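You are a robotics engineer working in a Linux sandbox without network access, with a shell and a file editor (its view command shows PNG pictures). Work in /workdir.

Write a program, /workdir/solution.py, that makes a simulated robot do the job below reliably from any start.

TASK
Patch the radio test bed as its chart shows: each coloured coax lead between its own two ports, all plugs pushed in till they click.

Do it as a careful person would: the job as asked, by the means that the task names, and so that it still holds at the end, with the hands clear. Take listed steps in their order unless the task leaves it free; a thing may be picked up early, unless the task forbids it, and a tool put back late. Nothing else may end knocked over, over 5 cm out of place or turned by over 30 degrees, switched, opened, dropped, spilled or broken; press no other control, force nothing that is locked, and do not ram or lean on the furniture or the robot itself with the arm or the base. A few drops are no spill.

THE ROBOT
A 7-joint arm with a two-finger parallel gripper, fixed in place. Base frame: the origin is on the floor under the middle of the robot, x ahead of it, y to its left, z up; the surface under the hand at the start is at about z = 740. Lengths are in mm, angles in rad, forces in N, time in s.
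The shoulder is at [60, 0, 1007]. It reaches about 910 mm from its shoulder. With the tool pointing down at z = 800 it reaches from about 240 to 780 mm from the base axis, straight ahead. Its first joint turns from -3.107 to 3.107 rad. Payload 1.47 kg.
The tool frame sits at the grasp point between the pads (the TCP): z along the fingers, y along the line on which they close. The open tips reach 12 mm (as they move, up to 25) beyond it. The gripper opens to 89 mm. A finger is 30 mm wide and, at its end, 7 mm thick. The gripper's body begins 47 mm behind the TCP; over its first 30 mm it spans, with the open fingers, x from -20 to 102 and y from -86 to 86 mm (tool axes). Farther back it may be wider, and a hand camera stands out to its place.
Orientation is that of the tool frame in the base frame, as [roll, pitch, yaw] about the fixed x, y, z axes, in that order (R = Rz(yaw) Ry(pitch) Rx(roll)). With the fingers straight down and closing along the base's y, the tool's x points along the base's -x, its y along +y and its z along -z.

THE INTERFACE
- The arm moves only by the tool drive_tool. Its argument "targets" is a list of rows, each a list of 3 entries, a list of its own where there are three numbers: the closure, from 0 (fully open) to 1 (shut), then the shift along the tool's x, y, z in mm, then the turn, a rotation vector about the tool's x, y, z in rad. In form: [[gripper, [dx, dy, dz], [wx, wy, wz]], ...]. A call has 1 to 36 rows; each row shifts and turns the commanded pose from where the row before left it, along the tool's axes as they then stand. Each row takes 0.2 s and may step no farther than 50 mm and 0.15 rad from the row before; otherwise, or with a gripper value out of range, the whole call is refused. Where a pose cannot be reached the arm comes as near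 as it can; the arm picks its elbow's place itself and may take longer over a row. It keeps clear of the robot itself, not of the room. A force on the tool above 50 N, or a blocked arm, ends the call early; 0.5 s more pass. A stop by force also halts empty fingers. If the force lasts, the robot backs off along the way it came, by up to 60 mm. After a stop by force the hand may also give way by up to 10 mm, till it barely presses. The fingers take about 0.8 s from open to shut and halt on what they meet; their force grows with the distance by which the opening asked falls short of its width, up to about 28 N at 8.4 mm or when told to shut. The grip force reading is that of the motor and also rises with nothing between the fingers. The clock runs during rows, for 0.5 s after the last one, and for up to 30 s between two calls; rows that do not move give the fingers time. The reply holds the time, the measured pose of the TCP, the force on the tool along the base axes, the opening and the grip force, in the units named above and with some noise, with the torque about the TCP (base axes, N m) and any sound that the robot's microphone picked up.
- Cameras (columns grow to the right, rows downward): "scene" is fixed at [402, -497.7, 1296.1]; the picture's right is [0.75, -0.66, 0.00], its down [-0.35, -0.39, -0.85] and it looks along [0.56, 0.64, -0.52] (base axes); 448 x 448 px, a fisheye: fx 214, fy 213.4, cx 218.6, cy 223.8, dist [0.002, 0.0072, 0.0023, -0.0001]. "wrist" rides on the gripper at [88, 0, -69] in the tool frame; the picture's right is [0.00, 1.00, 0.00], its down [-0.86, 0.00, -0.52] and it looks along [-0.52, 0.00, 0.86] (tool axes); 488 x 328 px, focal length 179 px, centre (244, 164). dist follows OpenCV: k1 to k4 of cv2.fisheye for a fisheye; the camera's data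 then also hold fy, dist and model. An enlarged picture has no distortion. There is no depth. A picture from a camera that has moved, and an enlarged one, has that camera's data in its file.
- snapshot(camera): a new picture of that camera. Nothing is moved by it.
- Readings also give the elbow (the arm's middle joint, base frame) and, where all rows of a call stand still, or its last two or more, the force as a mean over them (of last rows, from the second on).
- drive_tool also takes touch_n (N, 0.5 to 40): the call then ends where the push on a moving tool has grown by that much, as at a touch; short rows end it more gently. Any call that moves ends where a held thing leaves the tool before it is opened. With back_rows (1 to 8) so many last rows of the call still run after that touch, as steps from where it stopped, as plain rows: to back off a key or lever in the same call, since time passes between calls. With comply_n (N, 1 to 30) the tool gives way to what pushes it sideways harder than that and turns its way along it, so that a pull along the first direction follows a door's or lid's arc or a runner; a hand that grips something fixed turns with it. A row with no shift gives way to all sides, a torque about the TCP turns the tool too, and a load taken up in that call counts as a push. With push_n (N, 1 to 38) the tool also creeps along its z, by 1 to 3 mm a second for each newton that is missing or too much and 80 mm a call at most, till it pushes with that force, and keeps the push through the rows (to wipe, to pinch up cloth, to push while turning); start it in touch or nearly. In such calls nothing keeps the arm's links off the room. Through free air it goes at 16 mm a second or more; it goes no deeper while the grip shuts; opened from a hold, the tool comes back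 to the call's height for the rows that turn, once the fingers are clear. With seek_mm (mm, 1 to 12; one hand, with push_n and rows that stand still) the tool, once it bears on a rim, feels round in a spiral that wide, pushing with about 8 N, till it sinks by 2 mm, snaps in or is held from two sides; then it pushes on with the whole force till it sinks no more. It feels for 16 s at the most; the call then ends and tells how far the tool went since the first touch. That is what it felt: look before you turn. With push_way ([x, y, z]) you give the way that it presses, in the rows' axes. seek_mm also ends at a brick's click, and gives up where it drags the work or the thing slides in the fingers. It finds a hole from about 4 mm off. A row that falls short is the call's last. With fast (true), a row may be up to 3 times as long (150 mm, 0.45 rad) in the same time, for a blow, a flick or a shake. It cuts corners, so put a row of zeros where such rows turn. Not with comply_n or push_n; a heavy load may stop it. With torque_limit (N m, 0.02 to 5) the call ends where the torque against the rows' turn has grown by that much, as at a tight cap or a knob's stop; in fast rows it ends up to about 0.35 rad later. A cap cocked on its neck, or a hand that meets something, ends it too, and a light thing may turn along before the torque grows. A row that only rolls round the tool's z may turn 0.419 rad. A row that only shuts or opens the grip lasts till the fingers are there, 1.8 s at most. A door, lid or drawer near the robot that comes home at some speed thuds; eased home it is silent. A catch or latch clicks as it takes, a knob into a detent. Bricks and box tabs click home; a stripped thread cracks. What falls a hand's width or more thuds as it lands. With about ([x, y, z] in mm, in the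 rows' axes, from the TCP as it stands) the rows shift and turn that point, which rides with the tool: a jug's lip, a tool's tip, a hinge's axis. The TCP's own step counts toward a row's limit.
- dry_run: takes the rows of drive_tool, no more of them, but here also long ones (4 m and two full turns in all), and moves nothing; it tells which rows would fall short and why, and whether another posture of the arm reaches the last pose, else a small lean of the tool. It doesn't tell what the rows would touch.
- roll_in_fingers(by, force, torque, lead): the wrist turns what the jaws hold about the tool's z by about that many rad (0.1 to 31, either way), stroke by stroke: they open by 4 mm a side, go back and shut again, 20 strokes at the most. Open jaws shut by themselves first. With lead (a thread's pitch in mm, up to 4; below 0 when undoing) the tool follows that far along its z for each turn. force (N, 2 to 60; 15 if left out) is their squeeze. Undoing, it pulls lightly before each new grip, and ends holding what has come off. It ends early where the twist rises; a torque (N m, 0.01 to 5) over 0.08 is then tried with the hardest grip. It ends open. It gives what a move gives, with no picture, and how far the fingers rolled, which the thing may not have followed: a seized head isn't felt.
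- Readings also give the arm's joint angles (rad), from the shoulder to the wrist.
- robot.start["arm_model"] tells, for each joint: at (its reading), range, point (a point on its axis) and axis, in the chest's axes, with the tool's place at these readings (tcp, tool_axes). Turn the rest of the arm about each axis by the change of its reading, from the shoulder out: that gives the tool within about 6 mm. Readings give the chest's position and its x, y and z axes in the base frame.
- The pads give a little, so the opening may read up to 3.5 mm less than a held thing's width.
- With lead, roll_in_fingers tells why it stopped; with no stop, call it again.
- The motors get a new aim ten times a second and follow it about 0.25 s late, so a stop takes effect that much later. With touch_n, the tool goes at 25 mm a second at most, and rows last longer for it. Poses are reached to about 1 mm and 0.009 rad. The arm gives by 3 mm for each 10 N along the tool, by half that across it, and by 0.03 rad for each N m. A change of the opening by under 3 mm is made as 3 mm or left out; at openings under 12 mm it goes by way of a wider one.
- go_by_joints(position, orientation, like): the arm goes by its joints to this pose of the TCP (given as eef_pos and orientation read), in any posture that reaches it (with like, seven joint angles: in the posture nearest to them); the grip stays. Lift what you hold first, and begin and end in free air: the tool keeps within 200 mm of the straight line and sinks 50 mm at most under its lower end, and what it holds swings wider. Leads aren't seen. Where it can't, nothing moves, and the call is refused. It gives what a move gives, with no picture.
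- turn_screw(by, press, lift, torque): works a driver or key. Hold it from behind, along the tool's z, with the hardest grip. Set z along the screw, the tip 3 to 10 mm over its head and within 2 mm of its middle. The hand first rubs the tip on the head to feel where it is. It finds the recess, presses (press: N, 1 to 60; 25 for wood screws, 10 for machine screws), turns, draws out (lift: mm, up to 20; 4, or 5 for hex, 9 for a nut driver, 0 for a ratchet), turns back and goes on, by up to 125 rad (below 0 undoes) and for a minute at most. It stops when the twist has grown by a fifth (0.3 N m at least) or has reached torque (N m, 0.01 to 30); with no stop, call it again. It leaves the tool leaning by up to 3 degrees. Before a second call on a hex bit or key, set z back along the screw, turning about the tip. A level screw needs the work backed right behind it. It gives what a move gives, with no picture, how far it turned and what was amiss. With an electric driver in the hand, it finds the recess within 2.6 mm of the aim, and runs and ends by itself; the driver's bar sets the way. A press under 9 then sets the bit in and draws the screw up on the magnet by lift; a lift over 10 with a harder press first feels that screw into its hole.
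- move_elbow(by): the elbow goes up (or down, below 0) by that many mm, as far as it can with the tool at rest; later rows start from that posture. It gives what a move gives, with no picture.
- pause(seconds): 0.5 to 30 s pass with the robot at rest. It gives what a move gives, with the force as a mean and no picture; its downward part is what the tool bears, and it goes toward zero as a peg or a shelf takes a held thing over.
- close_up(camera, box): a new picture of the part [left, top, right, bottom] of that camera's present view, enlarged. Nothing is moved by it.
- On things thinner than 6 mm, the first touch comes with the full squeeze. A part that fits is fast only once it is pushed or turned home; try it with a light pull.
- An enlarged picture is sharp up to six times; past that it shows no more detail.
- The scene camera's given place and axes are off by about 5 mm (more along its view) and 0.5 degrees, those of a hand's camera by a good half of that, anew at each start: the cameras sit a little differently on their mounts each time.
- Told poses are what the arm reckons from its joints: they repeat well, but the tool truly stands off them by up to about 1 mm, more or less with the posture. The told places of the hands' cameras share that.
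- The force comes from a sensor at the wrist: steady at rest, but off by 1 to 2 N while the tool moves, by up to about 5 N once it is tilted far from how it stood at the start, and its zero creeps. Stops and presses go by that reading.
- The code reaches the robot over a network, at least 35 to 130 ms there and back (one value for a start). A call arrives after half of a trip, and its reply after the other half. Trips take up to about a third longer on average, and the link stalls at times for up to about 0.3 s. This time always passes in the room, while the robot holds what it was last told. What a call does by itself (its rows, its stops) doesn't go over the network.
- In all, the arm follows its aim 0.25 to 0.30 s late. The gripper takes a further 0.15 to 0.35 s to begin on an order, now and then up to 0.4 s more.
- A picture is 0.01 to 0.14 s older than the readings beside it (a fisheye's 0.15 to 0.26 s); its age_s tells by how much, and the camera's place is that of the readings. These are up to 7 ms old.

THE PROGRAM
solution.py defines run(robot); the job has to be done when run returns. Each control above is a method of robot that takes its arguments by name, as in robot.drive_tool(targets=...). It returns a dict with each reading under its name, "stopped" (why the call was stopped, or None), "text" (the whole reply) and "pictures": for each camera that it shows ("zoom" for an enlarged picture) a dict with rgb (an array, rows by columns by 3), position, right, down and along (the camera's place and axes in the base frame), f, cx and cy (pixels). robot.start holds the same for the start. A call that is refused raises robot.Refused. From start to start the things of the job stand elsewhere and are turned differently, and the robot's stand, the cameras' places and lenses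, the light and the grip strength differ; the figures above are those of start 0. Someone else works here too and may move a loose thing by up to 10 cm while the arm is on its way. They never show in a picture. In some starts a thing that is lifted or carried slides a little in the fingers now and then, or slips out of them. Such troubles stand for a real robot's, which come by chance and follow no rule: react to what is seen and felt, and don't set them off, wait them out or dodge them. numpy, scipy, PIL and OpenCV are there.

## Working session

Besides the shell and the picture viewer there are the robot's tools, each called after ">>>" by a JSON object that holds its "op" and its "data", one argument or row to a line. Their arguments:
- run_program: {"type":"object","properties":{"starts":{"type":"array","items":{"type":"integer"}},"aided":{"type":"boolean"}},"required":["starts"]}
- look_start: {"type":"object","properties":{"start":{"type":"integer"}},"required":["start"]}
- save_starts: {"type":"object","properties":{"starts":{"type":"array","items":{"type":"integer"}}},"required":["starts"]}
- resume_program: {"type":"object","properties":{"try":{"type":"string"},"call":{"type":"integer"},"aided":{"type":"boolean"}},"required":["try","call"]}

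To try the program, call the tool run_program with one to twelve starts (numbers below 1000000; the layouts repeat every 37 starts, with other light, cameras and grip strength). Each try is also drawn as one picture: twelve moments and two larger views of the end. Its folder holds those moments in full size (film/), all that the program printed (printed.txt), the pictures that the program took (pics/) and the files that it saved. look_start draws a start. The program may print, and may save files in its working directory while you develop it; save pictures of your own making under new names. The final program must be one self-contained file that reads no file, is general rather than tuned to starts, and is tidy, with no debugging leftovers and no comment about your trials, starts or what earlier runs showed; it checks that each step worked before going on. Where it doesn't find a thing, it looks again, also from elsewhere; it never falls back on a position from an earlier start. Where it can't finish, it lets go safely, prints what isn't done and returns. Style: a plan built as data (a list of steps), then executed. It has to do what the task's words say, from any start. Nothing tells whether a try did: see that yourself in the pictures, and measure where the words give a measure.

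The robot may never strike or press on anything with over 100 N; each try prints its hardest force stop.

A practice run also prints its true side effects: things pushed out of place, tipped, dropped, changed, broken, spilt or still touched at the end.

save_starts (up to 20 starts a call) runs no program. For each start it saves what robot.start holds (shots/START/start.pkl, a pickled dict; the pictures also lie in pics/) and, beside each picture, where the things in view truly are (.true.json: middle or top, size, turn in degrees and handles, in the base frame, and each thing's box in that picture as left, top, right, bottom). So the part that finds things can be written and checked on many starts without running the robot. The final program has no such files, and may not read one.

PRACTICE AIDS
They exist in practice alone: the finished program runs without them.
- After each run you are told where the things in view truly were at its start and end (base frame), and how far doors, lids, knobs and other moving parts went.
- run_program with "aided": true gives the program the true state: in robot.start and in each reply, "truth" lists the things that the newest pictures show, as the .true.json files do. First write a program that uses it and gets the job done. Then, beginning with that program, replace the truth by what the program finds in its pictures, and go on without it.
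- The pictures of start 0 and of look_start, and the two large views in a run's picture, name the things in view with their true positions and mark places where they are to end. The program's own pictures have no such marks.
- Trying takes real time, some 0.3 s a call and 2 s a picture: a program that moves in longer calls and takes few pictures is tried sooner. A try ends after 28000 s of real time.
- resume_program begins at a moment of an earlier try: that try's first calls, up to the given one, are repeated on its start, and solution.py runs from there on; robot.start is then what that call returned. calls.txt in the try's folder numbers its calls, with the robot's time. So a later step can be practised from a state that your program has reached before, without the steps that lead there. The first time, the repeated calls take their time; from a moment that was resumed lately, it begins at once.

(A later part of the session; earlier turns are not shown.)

```bash
cd /workdir && sed -n 1,300p src/d_job.py
```

```text
# ---------------------------------------------------------------- the job

@dataclass
class Row:
    """Three ports side by side, with the lettering on the top above them to know their place by."""
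    box: str
    middle: np.ndarray
    heading: float
    lettering: np.ndarray = field(repr=False)


@dataclass
class Port:
    name: str
    colour: str
    row: int
    side: float
    roll: float = 0.0
    plugged: bool = False


@dataclass
class Grip:
    """How a plug sits between the fingers: their tilt, how far back they are set and how far over its underside they end."""
    tilt: float
    back: float = 0.0
    lift: float = PLUG_LIFT

    @property
    def depth(self):
        """From the TCP down to the fingers' lowest corner."""
        return FINGER_TIP * np.cos(self.tilt) + FINGER_HALF * abs(np.sin(self.tilt))

    def pose(self, plug):
        """The tool's pose round a plug; the fingers end short of the collar."""
        front = FINGER_TIP * np.sin(self.tilt) + FINGER_HALF * np.cos(self.tilt)
        over = (self.depth + self.lift - BODY_RADIUS) * upward(plug.heading, plug.roll)
        return plug.at(9 + 6 * self.tilt - front - self.back) + over, tool_frame(plug.heading, self.tilt, plug.roll)


FIRM_GRIPS = [Grip(tilt) for tilt in TILTS[:-1]]
WEAK_GRIPS = [Grip(tilt, back) for back in (7.0, 13.0) for tilt in TILTS[:2]] + [Grip(TILTS[-1])]
CABLE_GRIPS = [Grip(tilt, lift=CABLE_LIFT) for tilt in TILTS]


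class Job:
    """What is known of the test bed, and the steps that a plan is made of."""

    def __init__(self, robot):
        self.arm = Arm(robot)
        self.eye = Eye(robot, self.arm)
        self.bench = NOMINAL_BENCH
        self.boxes, self.rows, self.ports = {}, {}, []
        self.order = []          # the colours in the order in which they are to be plugged in
        self.misses = []         # places at which the fingers failed to get hold
        self.rest = None         # the tool's pose at which what it holds can be laid down
        self.attempt = 0         # how often the present step has failed

    @property
    def top(self):
        return self.bench + BOX_HEIGHT

    @property
    def clear_height(self):
        """TCP height at which the fingers pass over everything in front of the chart."""
        return self.top + FINGER_TIP + 17

    def go(self, pos, rot, **options):
        self.arm.travel(pos, rot, self.clear_height, **options)

    def look_from(self, point, tilt):
        arm = self.arm
        (pos,), rot = self.eye.pose([point], tilt)
        high = pos[2] > self.bench + 200
        if not (high and arm.twisted() and arm.pos[2] > self.bench + 200 and arm.unwind(pos, rot)):
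            self.go(pos, rot)
        if high and arm.twisted():
            arm.unwind(pos, rot)

    def towards_robot(self, point, distance):
        return point - distance * ahead(self.arm.azimuth(point))

    def wide_view(self):
        view = self.eye.take()
        view.rgb = view.rgb[:FREE_ROWS]
        return view

    # ------------------------------------------------------------ getting to know the bench

    def find_instruments(self):
        """From high up, find the blue receiver, then the instruments that stand in line to its left."""
        arm, first = self.arm, self.arm.azimuth(self.arm.pos)
        arm.set_gap(GRASP_GAP)
        for bearing in (first / 2, first / 2 + 0.6, first / 2 - 0.6, first, first / 2 - 1.2):
            target = at_height(arm.shoulder + 620 * ahead(bearing), self.top)
            for _ in range(4):
                self.look_from(self.towards_robot(target, 230) + 470 * UP, 0.55)
                view = self.eye.balance(self.wide_view())
                found, near, within = {}, target, 650
                for name in reversed(INSTRUMENTS):
                    box = find_box(view, name, arm.shoulder, near, within)
                    if box is None:
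                        break
                    found[name] = box
                    near, within = box.middle + BOX_SPACING * leftward(box.heading), 175
                if not found:
                    break
                middle = found["emulator"].middle if "emulator" in found else near
                if len(found) == len(INSTRUMENTS) and flat_distance(middle, target) < 150:
                    self.boxes = found
                    return
                target = middle if flat_distance(middle, target) > 60 else near
        raise Setback("the three instruments were not found")

    def gauge_bench(self):
        """Over a bare spot, find the camera's seat from the finger tips and the bench's height by touch."""
        arm, box = self.arm, self.boxes["emulator"]
        middle = at_height(box.middle - 230 * ahead(box.heading), self.bench)
        self.look_from(middle + 440 * UP, 0.35)
        flat = Map(self.eye.tiles(place(lattice([-150, 150], [-320, 320]), middle, box.heading), 2),
                   middle, box.heading, (150, 320), 2.0)
        bare = cv2.morphologyEx(bench_mask(flat.rgb).astype(np.uint8), cv2.MORPH_CLOSE, np.ones((2, 2)))
        room = cv2.distanceTransform(np.pad(bare, 1), cv2.DIST_L2, 5)[1:-1, 1:-1] * flat.mm
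        for index in np.argsort(-room, axis=None)[:4000]:
            spot = flat.point(np.unravel_index(index, room.shape)[::-1])
            rot = tool_frame(arm.azimuth(spot))
            if arm.reaches(spot + FINGER_TIP * UP, rot) and min(b.clearance(spot) for b in self.boxes.values()) > 75:
                break
        else:
            raise Setback("no bare spot on the bench")
        self.go(spot + (FINGER_TIP + 35) * UP, rot)
        self.calibrate()
        if not arm.touch(-65 * UP):
            raise Setback("the bench is not where it was expected")
        self.bench = arm.pos[2] - FINGER_TIP
        self.note('bench', self.bench, self.eye.seat - self.eye.told_seat)
        arm.move(at_height(arm.pos, self.clear_height))

    def calibrate(self):
        arm, eye = self.arm, self.eye
        arm.set_gap(32)
        half = arm.gap / 2 + FINGER_THICK
        tips = np.array([[FINGER_HALF, -half, FINGER_TIP], [FINGER_HALF, half, FINGER_TIP]])
        view = eye.frame(arm.pos + (tips * [1, 1.6, 1]) @ arm.rot.T)
        rays = View(None, None, eye.axes, view.f, view.centre).rays(finger_corners(view))
        depth = 2 * half / (rays[1, 1] - rays[0, 1])
        seat = (tips - depth * rays).mean(0)
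        if np.linalg.norm(seat - eye.told_seat) > 16:
            raise Setback("the finger tips are not where they should be in the picture")
        eye.seat = seat
        arm.set_gap(GRASP_GAP)

    def measure_ports(self, name):
        """Look at an instrument from above, then at each row of its ports from close by."""
        box = self.boxes[name]
        front = at_height(box.middle - BOX_DEPTH / 2 * ahead(box.heading), self.top)
        self.look_from(self.towards_robot(front, 20) + 370 * UP, 0.35)
        box, rows = find_box(self.wide_view(), name, self.arm.shoulder, box.middle, 130), []
        if box is None:
            raise Setback(f"the {name} is not where it was seen")
        for side in INSTRUMENTS[name][1]:
            guess = at_height(place([-BOX_DEPTH / 2, side], box.middle, box.heading), self.bench + PORT_HEIGHT)
            rows.append(self.measure_row(name, guess, box.heading))
            heading = rows[0].heading if len(rows) == 1 else heading_of(np.cross(rows[0].middle - rows[1].middle, UP))
            box = Box(name, at_height(place([BOX_DEPTH / 2, -side], rows[-1].middle, heading), self.top), heading)
        self.boxes[name] = box
        first = ROW_OWNERS.index(name)
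        self.rows.update(enumerate(rows, first))

    def measure_row(self, name, middle, heading):
        for attempt, (back, height) in enumerate([(62, 185), (80, 170), (50, 140)]):
            eye_point = middle - back * ahead(heading) + height * UP
            (near, over), rot = self.eye.pose([eye_point, eye_point + (back + 10) * ahead(heading)], 0.3)
            self.go(near, rot)
            span = place(lattice([-20, 20], [-85, 85]), middle, heading)
            found, turned, quality = fit_rings(self.eye.frame(span), middle, heading, 18 + 10 * attempt, 0.16 + 0.08 * attempt)
            span = place(lattice([-5, 5], [-62, 62]), found, turned)
            found, turned, quality = fit_rings(self.eye.frame(span), found, turned, 2, 0.04)
            self.note(name, found, turned, quality)
            if quality > 0.6:
                self.arm.move(over, settle=2)
                patch = place([LETTERING_BACK, 0], at_height(found, self.top), turned)
                view = self.eye.frame(place(LETTERING_HALF * lattice([-1.1, 1.1], [-1.1, 1.1]), patch, turned))
                return Row(name, found, turned, Map([view], patch, turned, LETTERING_HALF, 0.5).rgb.mean(2))
        raise Setback(f"the ports of the {name} were not found")

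    def read_chart(self):
        box = self.boxes["emulator"]
        chart = at_height(box.middle + 200 * ahead(box.heading), self.bench + 220)
        for back, height, side in [(370, 220, 0), (330, 140, 0), (400, 260, 90), (400, 260, -90)]:
            point = self.towards_robot(chart, back) + side * leftward(box.heading) + height * UP
            self.look_from(point, 1.15)
            span = place(lattice([-60, 60], [-270, 270]), chart, box.heading)
            view = self.eye.frame(np.concatenate([span - 120 * UP, span + 140 * UP]))
            outline = sheet_outline(view)
            upper = np.minimum(outline, [np.inf, np.mean([outline[:, 1].min(), outline[:, 1].max()])])
            wires = read_wires(self.eye.frame(view.position + back * view.rays(upper))) or read_wires(view)
            if wires:
                self.ports = [Port(name, colour, index // 3, PORT_PITCH * (1 - index % 3))
                              for index, (name, colour) in enumerate(zip(PORT_NAMES, wires))]
                return
        raise Setback("the chart could not be read")

    def note(self, *a):
        pass

    # ------------------------------------------------------------ looking for plugs

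    def seat_of(self, port):
        """The pose of a plug that is home in a port."""
        row = self.rows[port.row]
        return Plug(port.colour, place([-COLLAR_FRONT, port.side], row.middle, row.heading), row.heading, port.roll)

    def seated(self):
        return [self.seat_of(port) for port in self.ports if port.plugged]

    def mate(self, port):
        return next(other for other in self.ports if other.colour == port.colour and other is not port)

    def lead_map(self, views, middle, heading, half, mm):
        screens = [box.hull(3) for box in self.boxes.values()] + [plug.hull(3) for plug in self.seated()]
        return LeadMap(views, at_height(middle, self.bench + BODY_RADIUS), heading, half, mm, screens)

    def survey(self, middle):
        """Map the leads round a point from high above."""
        self.look_from(at_height(middle, self.bench + 590), 0.15)
        heading = self.arm.azimuth(middle)
        below = at_height(self.eye.outlook().position, self.bench)
        views = self.eye.tiles(place(lattice([-200, 200], [-380, 380]), below, heading), 3.7)
        return self.lead_map(views, below, heading, (250, 460), 1.0)

    def survey_spots(self, port):
        """Where to look for a port's lead, the likeliest place first."""
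        ends = [self.rows[port.row], self.rows[self.mate(port).row]]
        heading = heading_of(ahead(ends[0].heading) + ahead(ends[1].heading))
        offsets = [(-130, 0), (-190, 170), (-190, -170), (-30, 220), (-30, -220), (-280, 0), (-140, 480), (-140, -480)]
        return place(offsets, (ends[0].middle + ends[1].middle) / 2, heading)

    def face_distance(self, plug):
        return min(float(box.clearance(plug.middle)) for box in self.boxes.values())

    def empty_ports(self, colour=None):
        return [port for port in self.ports if not port.plugged and colour in (None, port.colour)]

    def order_leads(self):
        """Order the colours that are still to be plugged in: leads on top first, else those nearest the instruments."""
        empty = self.empty_ports()
        spots = {frozenset([port.row, self.mate(port).row]): self.survey_spots(port)[0] for port in empty}
        maps = [self.survey(spot) for spot in spots.values()]
        distance, covers, order = {}, {}, []
        for colour in dict.fromkeys(port.colour for port in empty):
            seen = [(plug, flat) for flat in maps for plug in flat.plugs(colour)[:2]]
            distance[colour] = min([self.face_distance(plug) for plug, _ in seen] + [400.0])
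            covers[colour] = {other for plug, flat in seen for other in flat.lying_over(plug)}
        self.note('covers', {k: v for k, v in covers.items() if v})
        while distance:
            order.append(min(distance, key=lambda colour: (len(covers[colour] & distance.keys()), distance[colour])))
            del distance[order[-1]]
        self.note('order', order)
        self.order = order

    def find_plugs(self, ports):
        """The loose plugs of one lead, each with a map of all that was seen round it."""
        found, views = [], []
        for spot in self.survey_spots(ports[0]):
            flat = self.survey(spot)
            views += flat.views
            found += [(plug, flat) for plug in flat.plugs(ports[0].colour)
                      if all(flat_distance(plug.middle, other.middle) > 18 for other, _ in found)]
            if len(found) >= len(ports):
                break
        return [(plug, self.lead_map(flat.views + views, plug.middle, 0.0, (380, 380), 1.0))
                for plug, flat in found[:len(ports)] or [self.follow_cable(ports[0])]]

    def follow_cable(self, port):
        """A plug that is hidden under other leads, found by its cable from the seated end; and the map."""
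        if self.mate(port).plugged:
            flat = self.survey(self.survey_spots(port)[0])
            plug = flat.far_end(self.seat_of(self.mate(port)))
            if plug:
                return plug, flat
        raise Setback(f"no loose {port.colour} plug was found")

    def choose_end(self, colour):
        """The port to fill next, its plug and the map. Of two ends, the one that the other would drag goes first."""
        ports = self.empty_ports(colour)
        found = self.find_plugs(ports)
        pairings = [list(zip(order, found)) for order in (ports, ports[::-1])]
        pairs = min(pairings, key=lambda pairs: sum(flat_distance(self.seat_of(port).middle, plug.middle) ** 2
                                                    for port, (plug, _) in pairs))
        pairs.sort(key=lambda pair: -flat_distance(self.seat_of(self.mate(pair[0])).middle, pair[1][0].middle))
        port, (plug, flat) = pairs[self.attempt // 2 % len(pairs)]
        return port, plug, flat

    def close_look(self, plug):
        """Measure a plug anew from straight above; gives it, or None, and the map round it."""
        above = at_height(plug.middle, self.bench + 215)
        for tilt in TILTS:
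```

```bash
cd /workdir && sed -n 301,600p src/d_job.py
```

```text
            rot = tool_frame(plug.heading, tilt)
            if self.arm.reaches(above - rot @ self.eye.seat, rot):
                self.go(above - rot @ self.eye.seat, rot)
                break
        else:
            self.look_from(above + 40 * UP, 0.3)
        view = self.eye.frame(place(lattice([-50, 38], [-50, 50]), plug.middle, plug.heading))
        flat = self.lead_map([view], plug.middle, plug.heading, (70, 70), 0.5)
        return next((seen for seen in flat.plugs(plug.colour) if flat_distance(seen.middle, plug.middle) < 18), None), flat

    # ------------------------------------------------------------ taking and leaving a plug

    def hand_fits(self, pose, grip, margin):
        """Whether the hand, let down to the bench there, stays off the instruments and the seated plugs."""
        pos, lean = grip.pose(pose)[0], np.tan(grip.tilt)
        half = np.array([FINGER_HALF + 25 * lean, FINGERS_HALF])
        knuckles = lattice(np.linspace(-8 - 70 * lean, 8 - 45 * lean, 4), np.linspace(-1, 1, 17) * KNUCKLES_HALF)
        hand = place(np.concatenate([half * lattice(*[np.linspace(-1, 1, 5)] * 2), knuckles]), pos, pose.heading)
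        along = np.arange(CONE_BACK, COLLAR_FRONT, 5)
        return (all(box.clearance(hand).min() > margin + 1 for box in self.boxes.values())
                and all((outside(plug.middle + np.outer(along, ahead(plug.heading)), pos, pose.heading, half)
                         - plug_radius(along)).min() > margin - 1 for plug in self.seated()))

    def gets_to(self, pose, grip):
        pos, rot = grip.pose(pose)
        return self.arm.reaches(pos, rot) and self.arm.reaches(at_height(pos, self.clear_height), rot)

    def rolled_seat(self, port, grip):
        """A port's seat, rolled towards the robot as far as the arm needs to get there; None if it cannot."""
        seat = self.seat_of(port)
        side = np.sign(leftward(seat.heading) @ (self.arm.shoulder - seat.middle))
        return next((pose for pose in (replace(seat, roll=side * roll) for roll in ROLLS) if self.gets_to(pose, grip)), None)

    def usable(self, grips, pose, margin, port=None):
        """Those of the grips with which the hand gets to a pose on the bench, and on to a port."""
        return (grip for grip in grips if self.gets_to(pose, grip) and self.hand_fits(pose, grip, margin)
                and (port is None or self.rolled_seat(port, grip)))

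    def missed(self, pose, grip):
        return sum(flat_distance(grip.pose(pose)[0], miss) < 6 for miss in self.misses)

    def pinch(self, pose, grip, gap, width):
        """Let the fingers down, open by a gap, till they touch, and shut them just above on something of that width."""
        arm, (pos, rot), floor = self.arm, grip.pose(pose), self.bench + grip.depth
        self.misses.append(pos)
        if gap < GRASP_GAP:
            arm.set_gap(gap)
        self.go(at_height(pos, self.clear_height), rot)
        arm.trim(at_height(pos, self.clear_height), rot)
        if not arm.touch((floor - 4 - arm.pos[2]) * UP):
            raise Setback("the fingers did not reach the bench")
        self.note('touch', arm.pos[2] - floor, arm.pos - pos)
        if arm.pos[2] > floor + 2 * CABLE_RADIUS + 0.9:
            raise Setback("the fingers came down on something")
        floor = arm.pos[2] if arm.pos[2] < floor + 1.5 else floor
        arm.shift((max(floor + grip.lift - arm.pos[2], 0.4) + 0.8) * UP)
        arm.set_gap(0)
        self.note('pinched', arm.gap, arm.pos[2] - floor)
        if abs(arm.gap - width) > 1.8:
            raise Setback(f"the fingers did not close on the {pose.colour} lead")
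        self.misses.pop()
        self.rest = arm.pos, arm.rot
        return replace(grip, lift=arm.pos[2] - floor)

    def let_go(self):
        """Open the fingers and raise them clear."""
        arm, (heading, _, roll) = self.arm, attitude(self.arm.rot)
        arm.set_gap(GRASP_GAP)
        self.rest = None
        if arm.pos[2] < self.clear_height:
            free = arm.pos + min(20.0, self.clear_height - arm.pos[2]) * upward(heading, roll)
            if not arm.follow([(free, arm.rot), (at_height(free, self.clear_height), arm.rot)], step=10, settle=0, touch_n=6):
                self.shake_off()

    def shake_off(self):
        """Open the hand wide and raise it gently, so that a cable that has looped round a finger drops off."""
        arm, low = self.arm, self.arm.pos
        for gap in (50.0, FULL_GAP):
            arm.set_gap(gap if low[2] > self.clear_height - 25 else gap / 2)
            if arm.move(self.towards_robot(at_height(low, self.clear_height + 70), 10), step=10, settle=0, touch_n=3):
                break
            self.note('hooked', arm.pos, arm.force)
            arm.move(low, step=10, settle=0, touch_n=3)
        arm.set_gap(GRASP_GAP)

    def put_back(self):
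        """After a setback: lay down what is held, and raise the open hand."""
        arm = self.arm
        if self.rest and arm.gap > CABLE_RADIUS:
            pos, rot = self.rest
            try:
                self.go(at_height(pos, self.clear_height), rot, touch_n=SNAG)
            except Setback:
                pos, rot = at_height(arm.pos, pos[2]), arm.rot
            arm.move(pos, rot, step=10, settle=0, touch_n=4)
        self.let_go()

    def within_tether(self, port, start, goal, length=0.0):
        """Whether a lead held that far behind its loose plug can be moved without pulling at its seated one."""
        mate = self.mate(port)
        before, after = (flat_distance(pose.middle, self.seat_of(mate).middle) for pose in (start, goal))
        return not mate.plugged or after <= max(TETHER - length, before)

    def has_room(self, port, spot, flat, room, margin):
        """Whether a plug at a spot would lie on bare bench, where the hand can take it firmly to its port."""
        return (sample(room, flat.pixel([spot.at(along) for along in range(-35, 26, 10)])).min() > margin
                and all(any(self.usable(FIRM_GRIPS, replace(spot, middle=spot.at(along)), margin / 2, port))
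                        for along in (0, margin / 2)))

    def ways_to_draw(self, port, plug, flat):
        """Where a plug's cable can be held and moved to so that the plug gets room.

        Ways come first that hold it close to the plug and leave much room round both."""
        room = flat.room(plug.colour)
        options = sorted(itertools.product(flat.holds(plug, room), (24, 11, 4)),
                         key=lambda pair: pair[0].length / 40 + max(19 - pair[0].room, 0) / 2 + 24 / pair[1])
        for hold, margin in options:
            grips = [grip for grip in self.usable(CABLE_GRIPS, hold.pose, 5.0) if not self.missed(hold.pose, grip)]
            for goal in poses_round(hold.pose) if grips else []:
                spot = hold.drag(plug, goal)
                if flat_distance(spot.middle, plug.middle) > 25 + 5 * self.attempt and sample(room, flat.pixel(goal.middle)) > 5 \
                        and self.within_tether(port, hold.pose, goal, hold.length) and self.has_room(port, spot, flat, room, margin):
                    for grip in self.usable(grips, goal, 5.0):
                        self.note('draw', margin, hold.room, hold.length, hold.pose.middle, goal.middle, spot.middle, grip)
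                        yield hold, goal, grip

    def draw_free(self, port, plug, flat, error):
        """Take a plug that is hard to get at by its cable and draw it to where there is room; False if there is no way."""
        arm = self.arm
        for hold, goal, grip in self.ways_to_draw(port, plug, flat):
            gap = GRASP_GAP if hold.room > GRASP_GAP / 2 + FINGER_THICK + 1 else CABLE_GAP
            grip = self.pinch(replace(hold.pose, middle=hold.pose.middle + error), grip, gap, 2 * CABLE_RADIUS)
            start, (pos, rot) = arm.pos, grip.pose(replace(goal, middle=goal.middle + error))
            if arm.follow([(start + 13 * UP, arm.rot), (pos + 13 * UP, rot)], step=5, settle=0, touch_n=5):
                arm.move(pos + 2 * UP, rot, step=5, settle=0, touch_n=3)
            arm.set_gap(GRASP_GAP)
            arm.move(arm.pos + 8 * ahead(heading_of(start - pos)), step=5, settle=0, touch_n=3)
            self.let_go()
            self.shake_off()
            return True
        return False

    def take_plug(self, colour):
        """Find and grasp a loose plug of a colour, first drawing it free if need be; gives its port and the grip."""
        for draws in range(4):
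            port, rough, wide = self.choose_end(colour)
            plug, flat = self.close_look(rough)
            if plug is None and not self.attempt:
                raise Setback(f"the {colour} plug is no longer where it was seen")
            grips = sorted(self.usable(FIRM_GRIPS + WEAK_GRIPS, plug, 3.0, port) if plug else [],
                           key=lambda grip: self.missed(plug, grip) + 1.5 * flat.blocked(plug, grip.back))
            easy = [grip for grip in grips[:1] if grip in FIRM_GRIPS and not self.missed(plug, grip)
                    and not flat.blocked(plug, 0) and not (grip.tilt and flat.crowded(plug, 0))]
            self.note(port.name, colour, (plug or rough).middle, (plug or rough).heading, grips[:1], len(grips), 'crowded' * flat.crowded(plug or rough, grips[0].back if grips else 0) + 'hard' * (not easy))
            if easy or draws == 3 or not self.draw_free(port, rough, wide, (plug or rough).middle - rough.middle):
                break
        if not grips:
            raise Setback(f"the {colour} plug cannot be taken where it lies")
        grip, gap, room = grips[0], GRASP_GAP, wide.room(colour)
        port.roll = self.rolled_seat(port, grip).roll
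        spot = next((spot for spot in poses_round(plug) if self.within_tether(port, plug, spot)
                     and self.has_room(port, spot, wide, room, 24) and any(self.usable([grip], spot, 12.0))), plug)
        if flat.crowded(plug, grip.back):
            grip, gap = replace(grip, lift=HIGH_LIFT), NARROW_GAP
        grip = self.pinch(plug, grip, gap, 2 * BODY_RADIUS)
        self.rest = grip.pose(spot)
        return port, grip

    # ------------------------------------------------------------ plugging in

    def before_port(self, port, grip, stand_off):
        seat = self.seat_of(port)
        return grip.pose(replace(seat, middle=seat.at(COLLAR_FRONT - TIP - stand_off)))

    def carry(self, port, grip):
        """Take the held plug along the front of the instruments to just over its port."""
        arm, axis = self.arm, ahead(self.rows[port.row].heading)
        goal, rot = self.before_port(port, grip, STAND_OFF)
        raised = at_height(arm.pos, self.clear_height)
        way = [(raised, arm.rot), (raised - max((raised - goal) @ axis, 0) * axis, arm.rot)]
        if not arm.follow(way, step=25, settle=0, touch_n=SNAG):
            raise Setback(f"the {port.colour} lead snagged or slipped as it was lifted")
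        self.note('lifted', arm.force)
        self.go(at_height(goal, self.clear_height), rot, touch_n=SNAG)
        self.note('carried', arm.force, arm.gap)
        if arm.gap < BODY_RADIUS * 1.5:
            raise Setback(f"the {port.colour} plug slipped out of the fingers")

    def check_row(self, row, side):
        """Correct a row's place by the lettering above it, that far to the left of its middle."""
        mm, slack = 0.5, 8.0
        patch = place([LETTERING_BACK, 0], at_height(row.middle, self.top), row.heading)
        half = np.array([LETTERING_HALF[0], 36.0])
        side = float(np.clip(side, half[1] - LETTERING_HALF[1], LETTERING_HALF[1] - half[1]))
        middle = place([0, side], patch, row.heading)
        view = self.eye.frame(place((half + slack) * lattice([-1, 1], [-1, 1]), middle, row.heading))
        first = int(round((side - half[1] + LETTERING_HALF[1]) / mm))
        known = row.lettering[first:first + int(2 * half[1] / mm) + 1]
        match = cv2.matchTemplate(Map([view], middle, row.heading, half + slack, mm).rgb.mean(2), known, cv2.TM_CCOEFF_NORMED)
        _, quality, _, peak = cv2.minMaxLoc(cv2.resize(match, None, fx=5, fy=5, interpolation=cv2.INTER_CUBIC))
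        offset = (np.array(peak) - 2) / 5 * mm - slack
        self.note('lettering', quality, offset)
        if quality < 0.75 or np.linalg.norm(offset) > 3.5:
            raise Setback(f"the {row.box} is not where it was measured")
        row.middle = place(offset, row.middle, row.heading)

    def check_hold(self, port, grip):
        """See that the plug still sits straight between the fingers; gives how much too high its pin is."""
        plug = Plug(port.colour, np.zeros(3), 0.0)
        pos, rot = grip.pose(plug)
        view = self.eye.frame(self.arm.pos + (plug.hull(6) - pos) @ rot @ self.arm.rot.T)
        outlook = self.eye.outlook((pos, rot))
        slide, pitch, quality = fit_held(replace(view, position=outlook.position, axes=outlook.axes), plug)
        self.note('held', slide, np.degrees(pitch), quality)
        if quality < 0.55 - 0.1 * self.attempt or abs(slide) > 3.5 + 0.5 * self.attempt or abs(pitch) > 0.12 + 0.04 * self.attempt:
            raise Setback(f"the {port.colour} plug has shifted between the fingers")
        return (TIP - PIVOT) * np.sin(pitch - np.clip(pitch, -0.02, 0.04)) + 0.2

    def push_home(self, axis, home):
        """Push the held plug on in short steps, easing off side loads; True if it clicks before it sticks."""
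        arm = self.arm
        free, load, pushes, depths = arm.force, np.zeros(3), [0.0] * 2, [-np.inf] * 2
        for _ in range(20):
            ease = np.clip(0.28 * (load + pushes[-1] * axis), -1.4, 1.4)
            arm.shift(np.clip((PUSH_LIMIT - pushes[-1]) / 2.4, 1.0, 2.6) * axis + ease)
            load, clicked = arm.force - free, "snap" in arm.heard or "click" in arm.heard
            pushes.append(-load @ axis)
            depths.append((arm.pos - home) @ axis)
            self.note('push', depths[-1] + 11, pushes[-1], load @ np.cross(UP, axis), load[2], arm.heard)
            on_rim = pushes[-1] > 12 and depths[-1] < -5 and depths[-1] - depths[-3] < 0.06 * (pushes[-1] - pushes[-3])
            if clicked or on_rim or pushes[-1] > PUSH_LIMIT - 1 or arm.stopped or depths[-1] > 6:
                break
        arm.relax(free)
        return clicked

    def insert(self, port, grip):
        """Let the held plug down in front of its port and push it in, trying round the hole if it meets the rim."""
        arm, heading = self.arm, self.rows[port.row].heading
        self.check_row(self.rows[port.row], port.side)
        rise, axis = self.check_hold(port, grip), ahead(heading)
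        if not arm.move(*self.before_port(port, grip, STAND_OFF), step=10, settle=0, touch_n=6):
            raise Setback(f"the plug met something on its way down to {port.name}")
        (start, rot), (home, _) = self.before_port(port, grip, 3.0), grip.pose(self.seat_of(port))
        for side, height in PROBES:
            arm.move(start - side * rot[:, 1] + (height - rise) * upward(heading, port.roll), rot, settle=2)
            port.plugged = self.push_home(axis, home)
            self.note('depth', (arm.pos - home) @ axis, arm.force)
            if port.plugged:
                return
            gave_way = (arm.pos - home) @ axis > 2
            arm.move(arm.pos - ((arm.pos - start) @ axis + 3) * axis, step=3)
            if gave_way:
                break
        raise Setback(f"the {port.colour} plug did not click into {port.name}")

    def connect(self, colour):
        """Plug in the loose ends of a lead. After a failure its instruments are measured anew first."""
        for port in self.ports:
            if self.attempt and port.colour == colour:
                self.measure_ports(ROW_OWNERS[port.row])
        while self.empty_ports(colour):
            port, grip = self.take_plug(colour)
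            self.carry(port, grip)
            self.insert(port, grip)
            self.let_go()

    # ------------------------------------------------------------ finishing

    def inspect(self, index):
        """See that the plugs of a row are still there and home; push on any that stands out."""
        if self.attempt:
            self.measure_ports(ROW_OWNERS[index])
        row = self.rows[index]
        self.look_from(row.middle + 10 * ahead(row.heading) + 190 * UP, 0.3)
        self.check_row(row, 0.0)
        middle = row.middle - 25 * ahead(row.heading)
        self.look_from(middle - 15 * ahead(row.heading) + 190 * UP, 0.3)
        view = self.eye.frame(place(lattice([-35, 30], [-65, 65]), middle, row.heading))
        flat = LeadMap([view], middle, row.heading, (45, 70), 0.5)
        for port in [port for port in self.ports if port.row == index and port.plugged]:
            seat = self.seat_of(port)
            port.plugged, proud = not flat.bare(seat), flat.stands_out(seat)
            self.note('inspect', port.name, proud if port.plugged else None)
            if port.plugged and proud > 2.5:
                self.press_again(seat, proud)

    def press_again(self, seat, proud):
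        arm = self.arm
        grip = next((grip for grip in FIRM_GRIPS if self.gets_to(seat, grip)), WEAK_GRIPS[-1])
        pos, rot = grip.pose(replace(seat, middle=seat.at(-min(proud, TIP - COLLAR_FRONT))))
        self.go(at_height(pos, self.clear_height), rot)
        if arm.move(pos, rot, step=10, settle=2, touch_n=4):
            arm.set_gap(0)
            if abs(arm.gap - 2 * BODY_RADIUS) < 1.8:
                self.push_home(ahead(seat.heading), grip.pose(seat)[0])
        self.let_go()

    def park(self):
        self.look_from(self.towards_robot(self.boxes["emulator"].middle, 230) + 380 * UP, 0.3)
```

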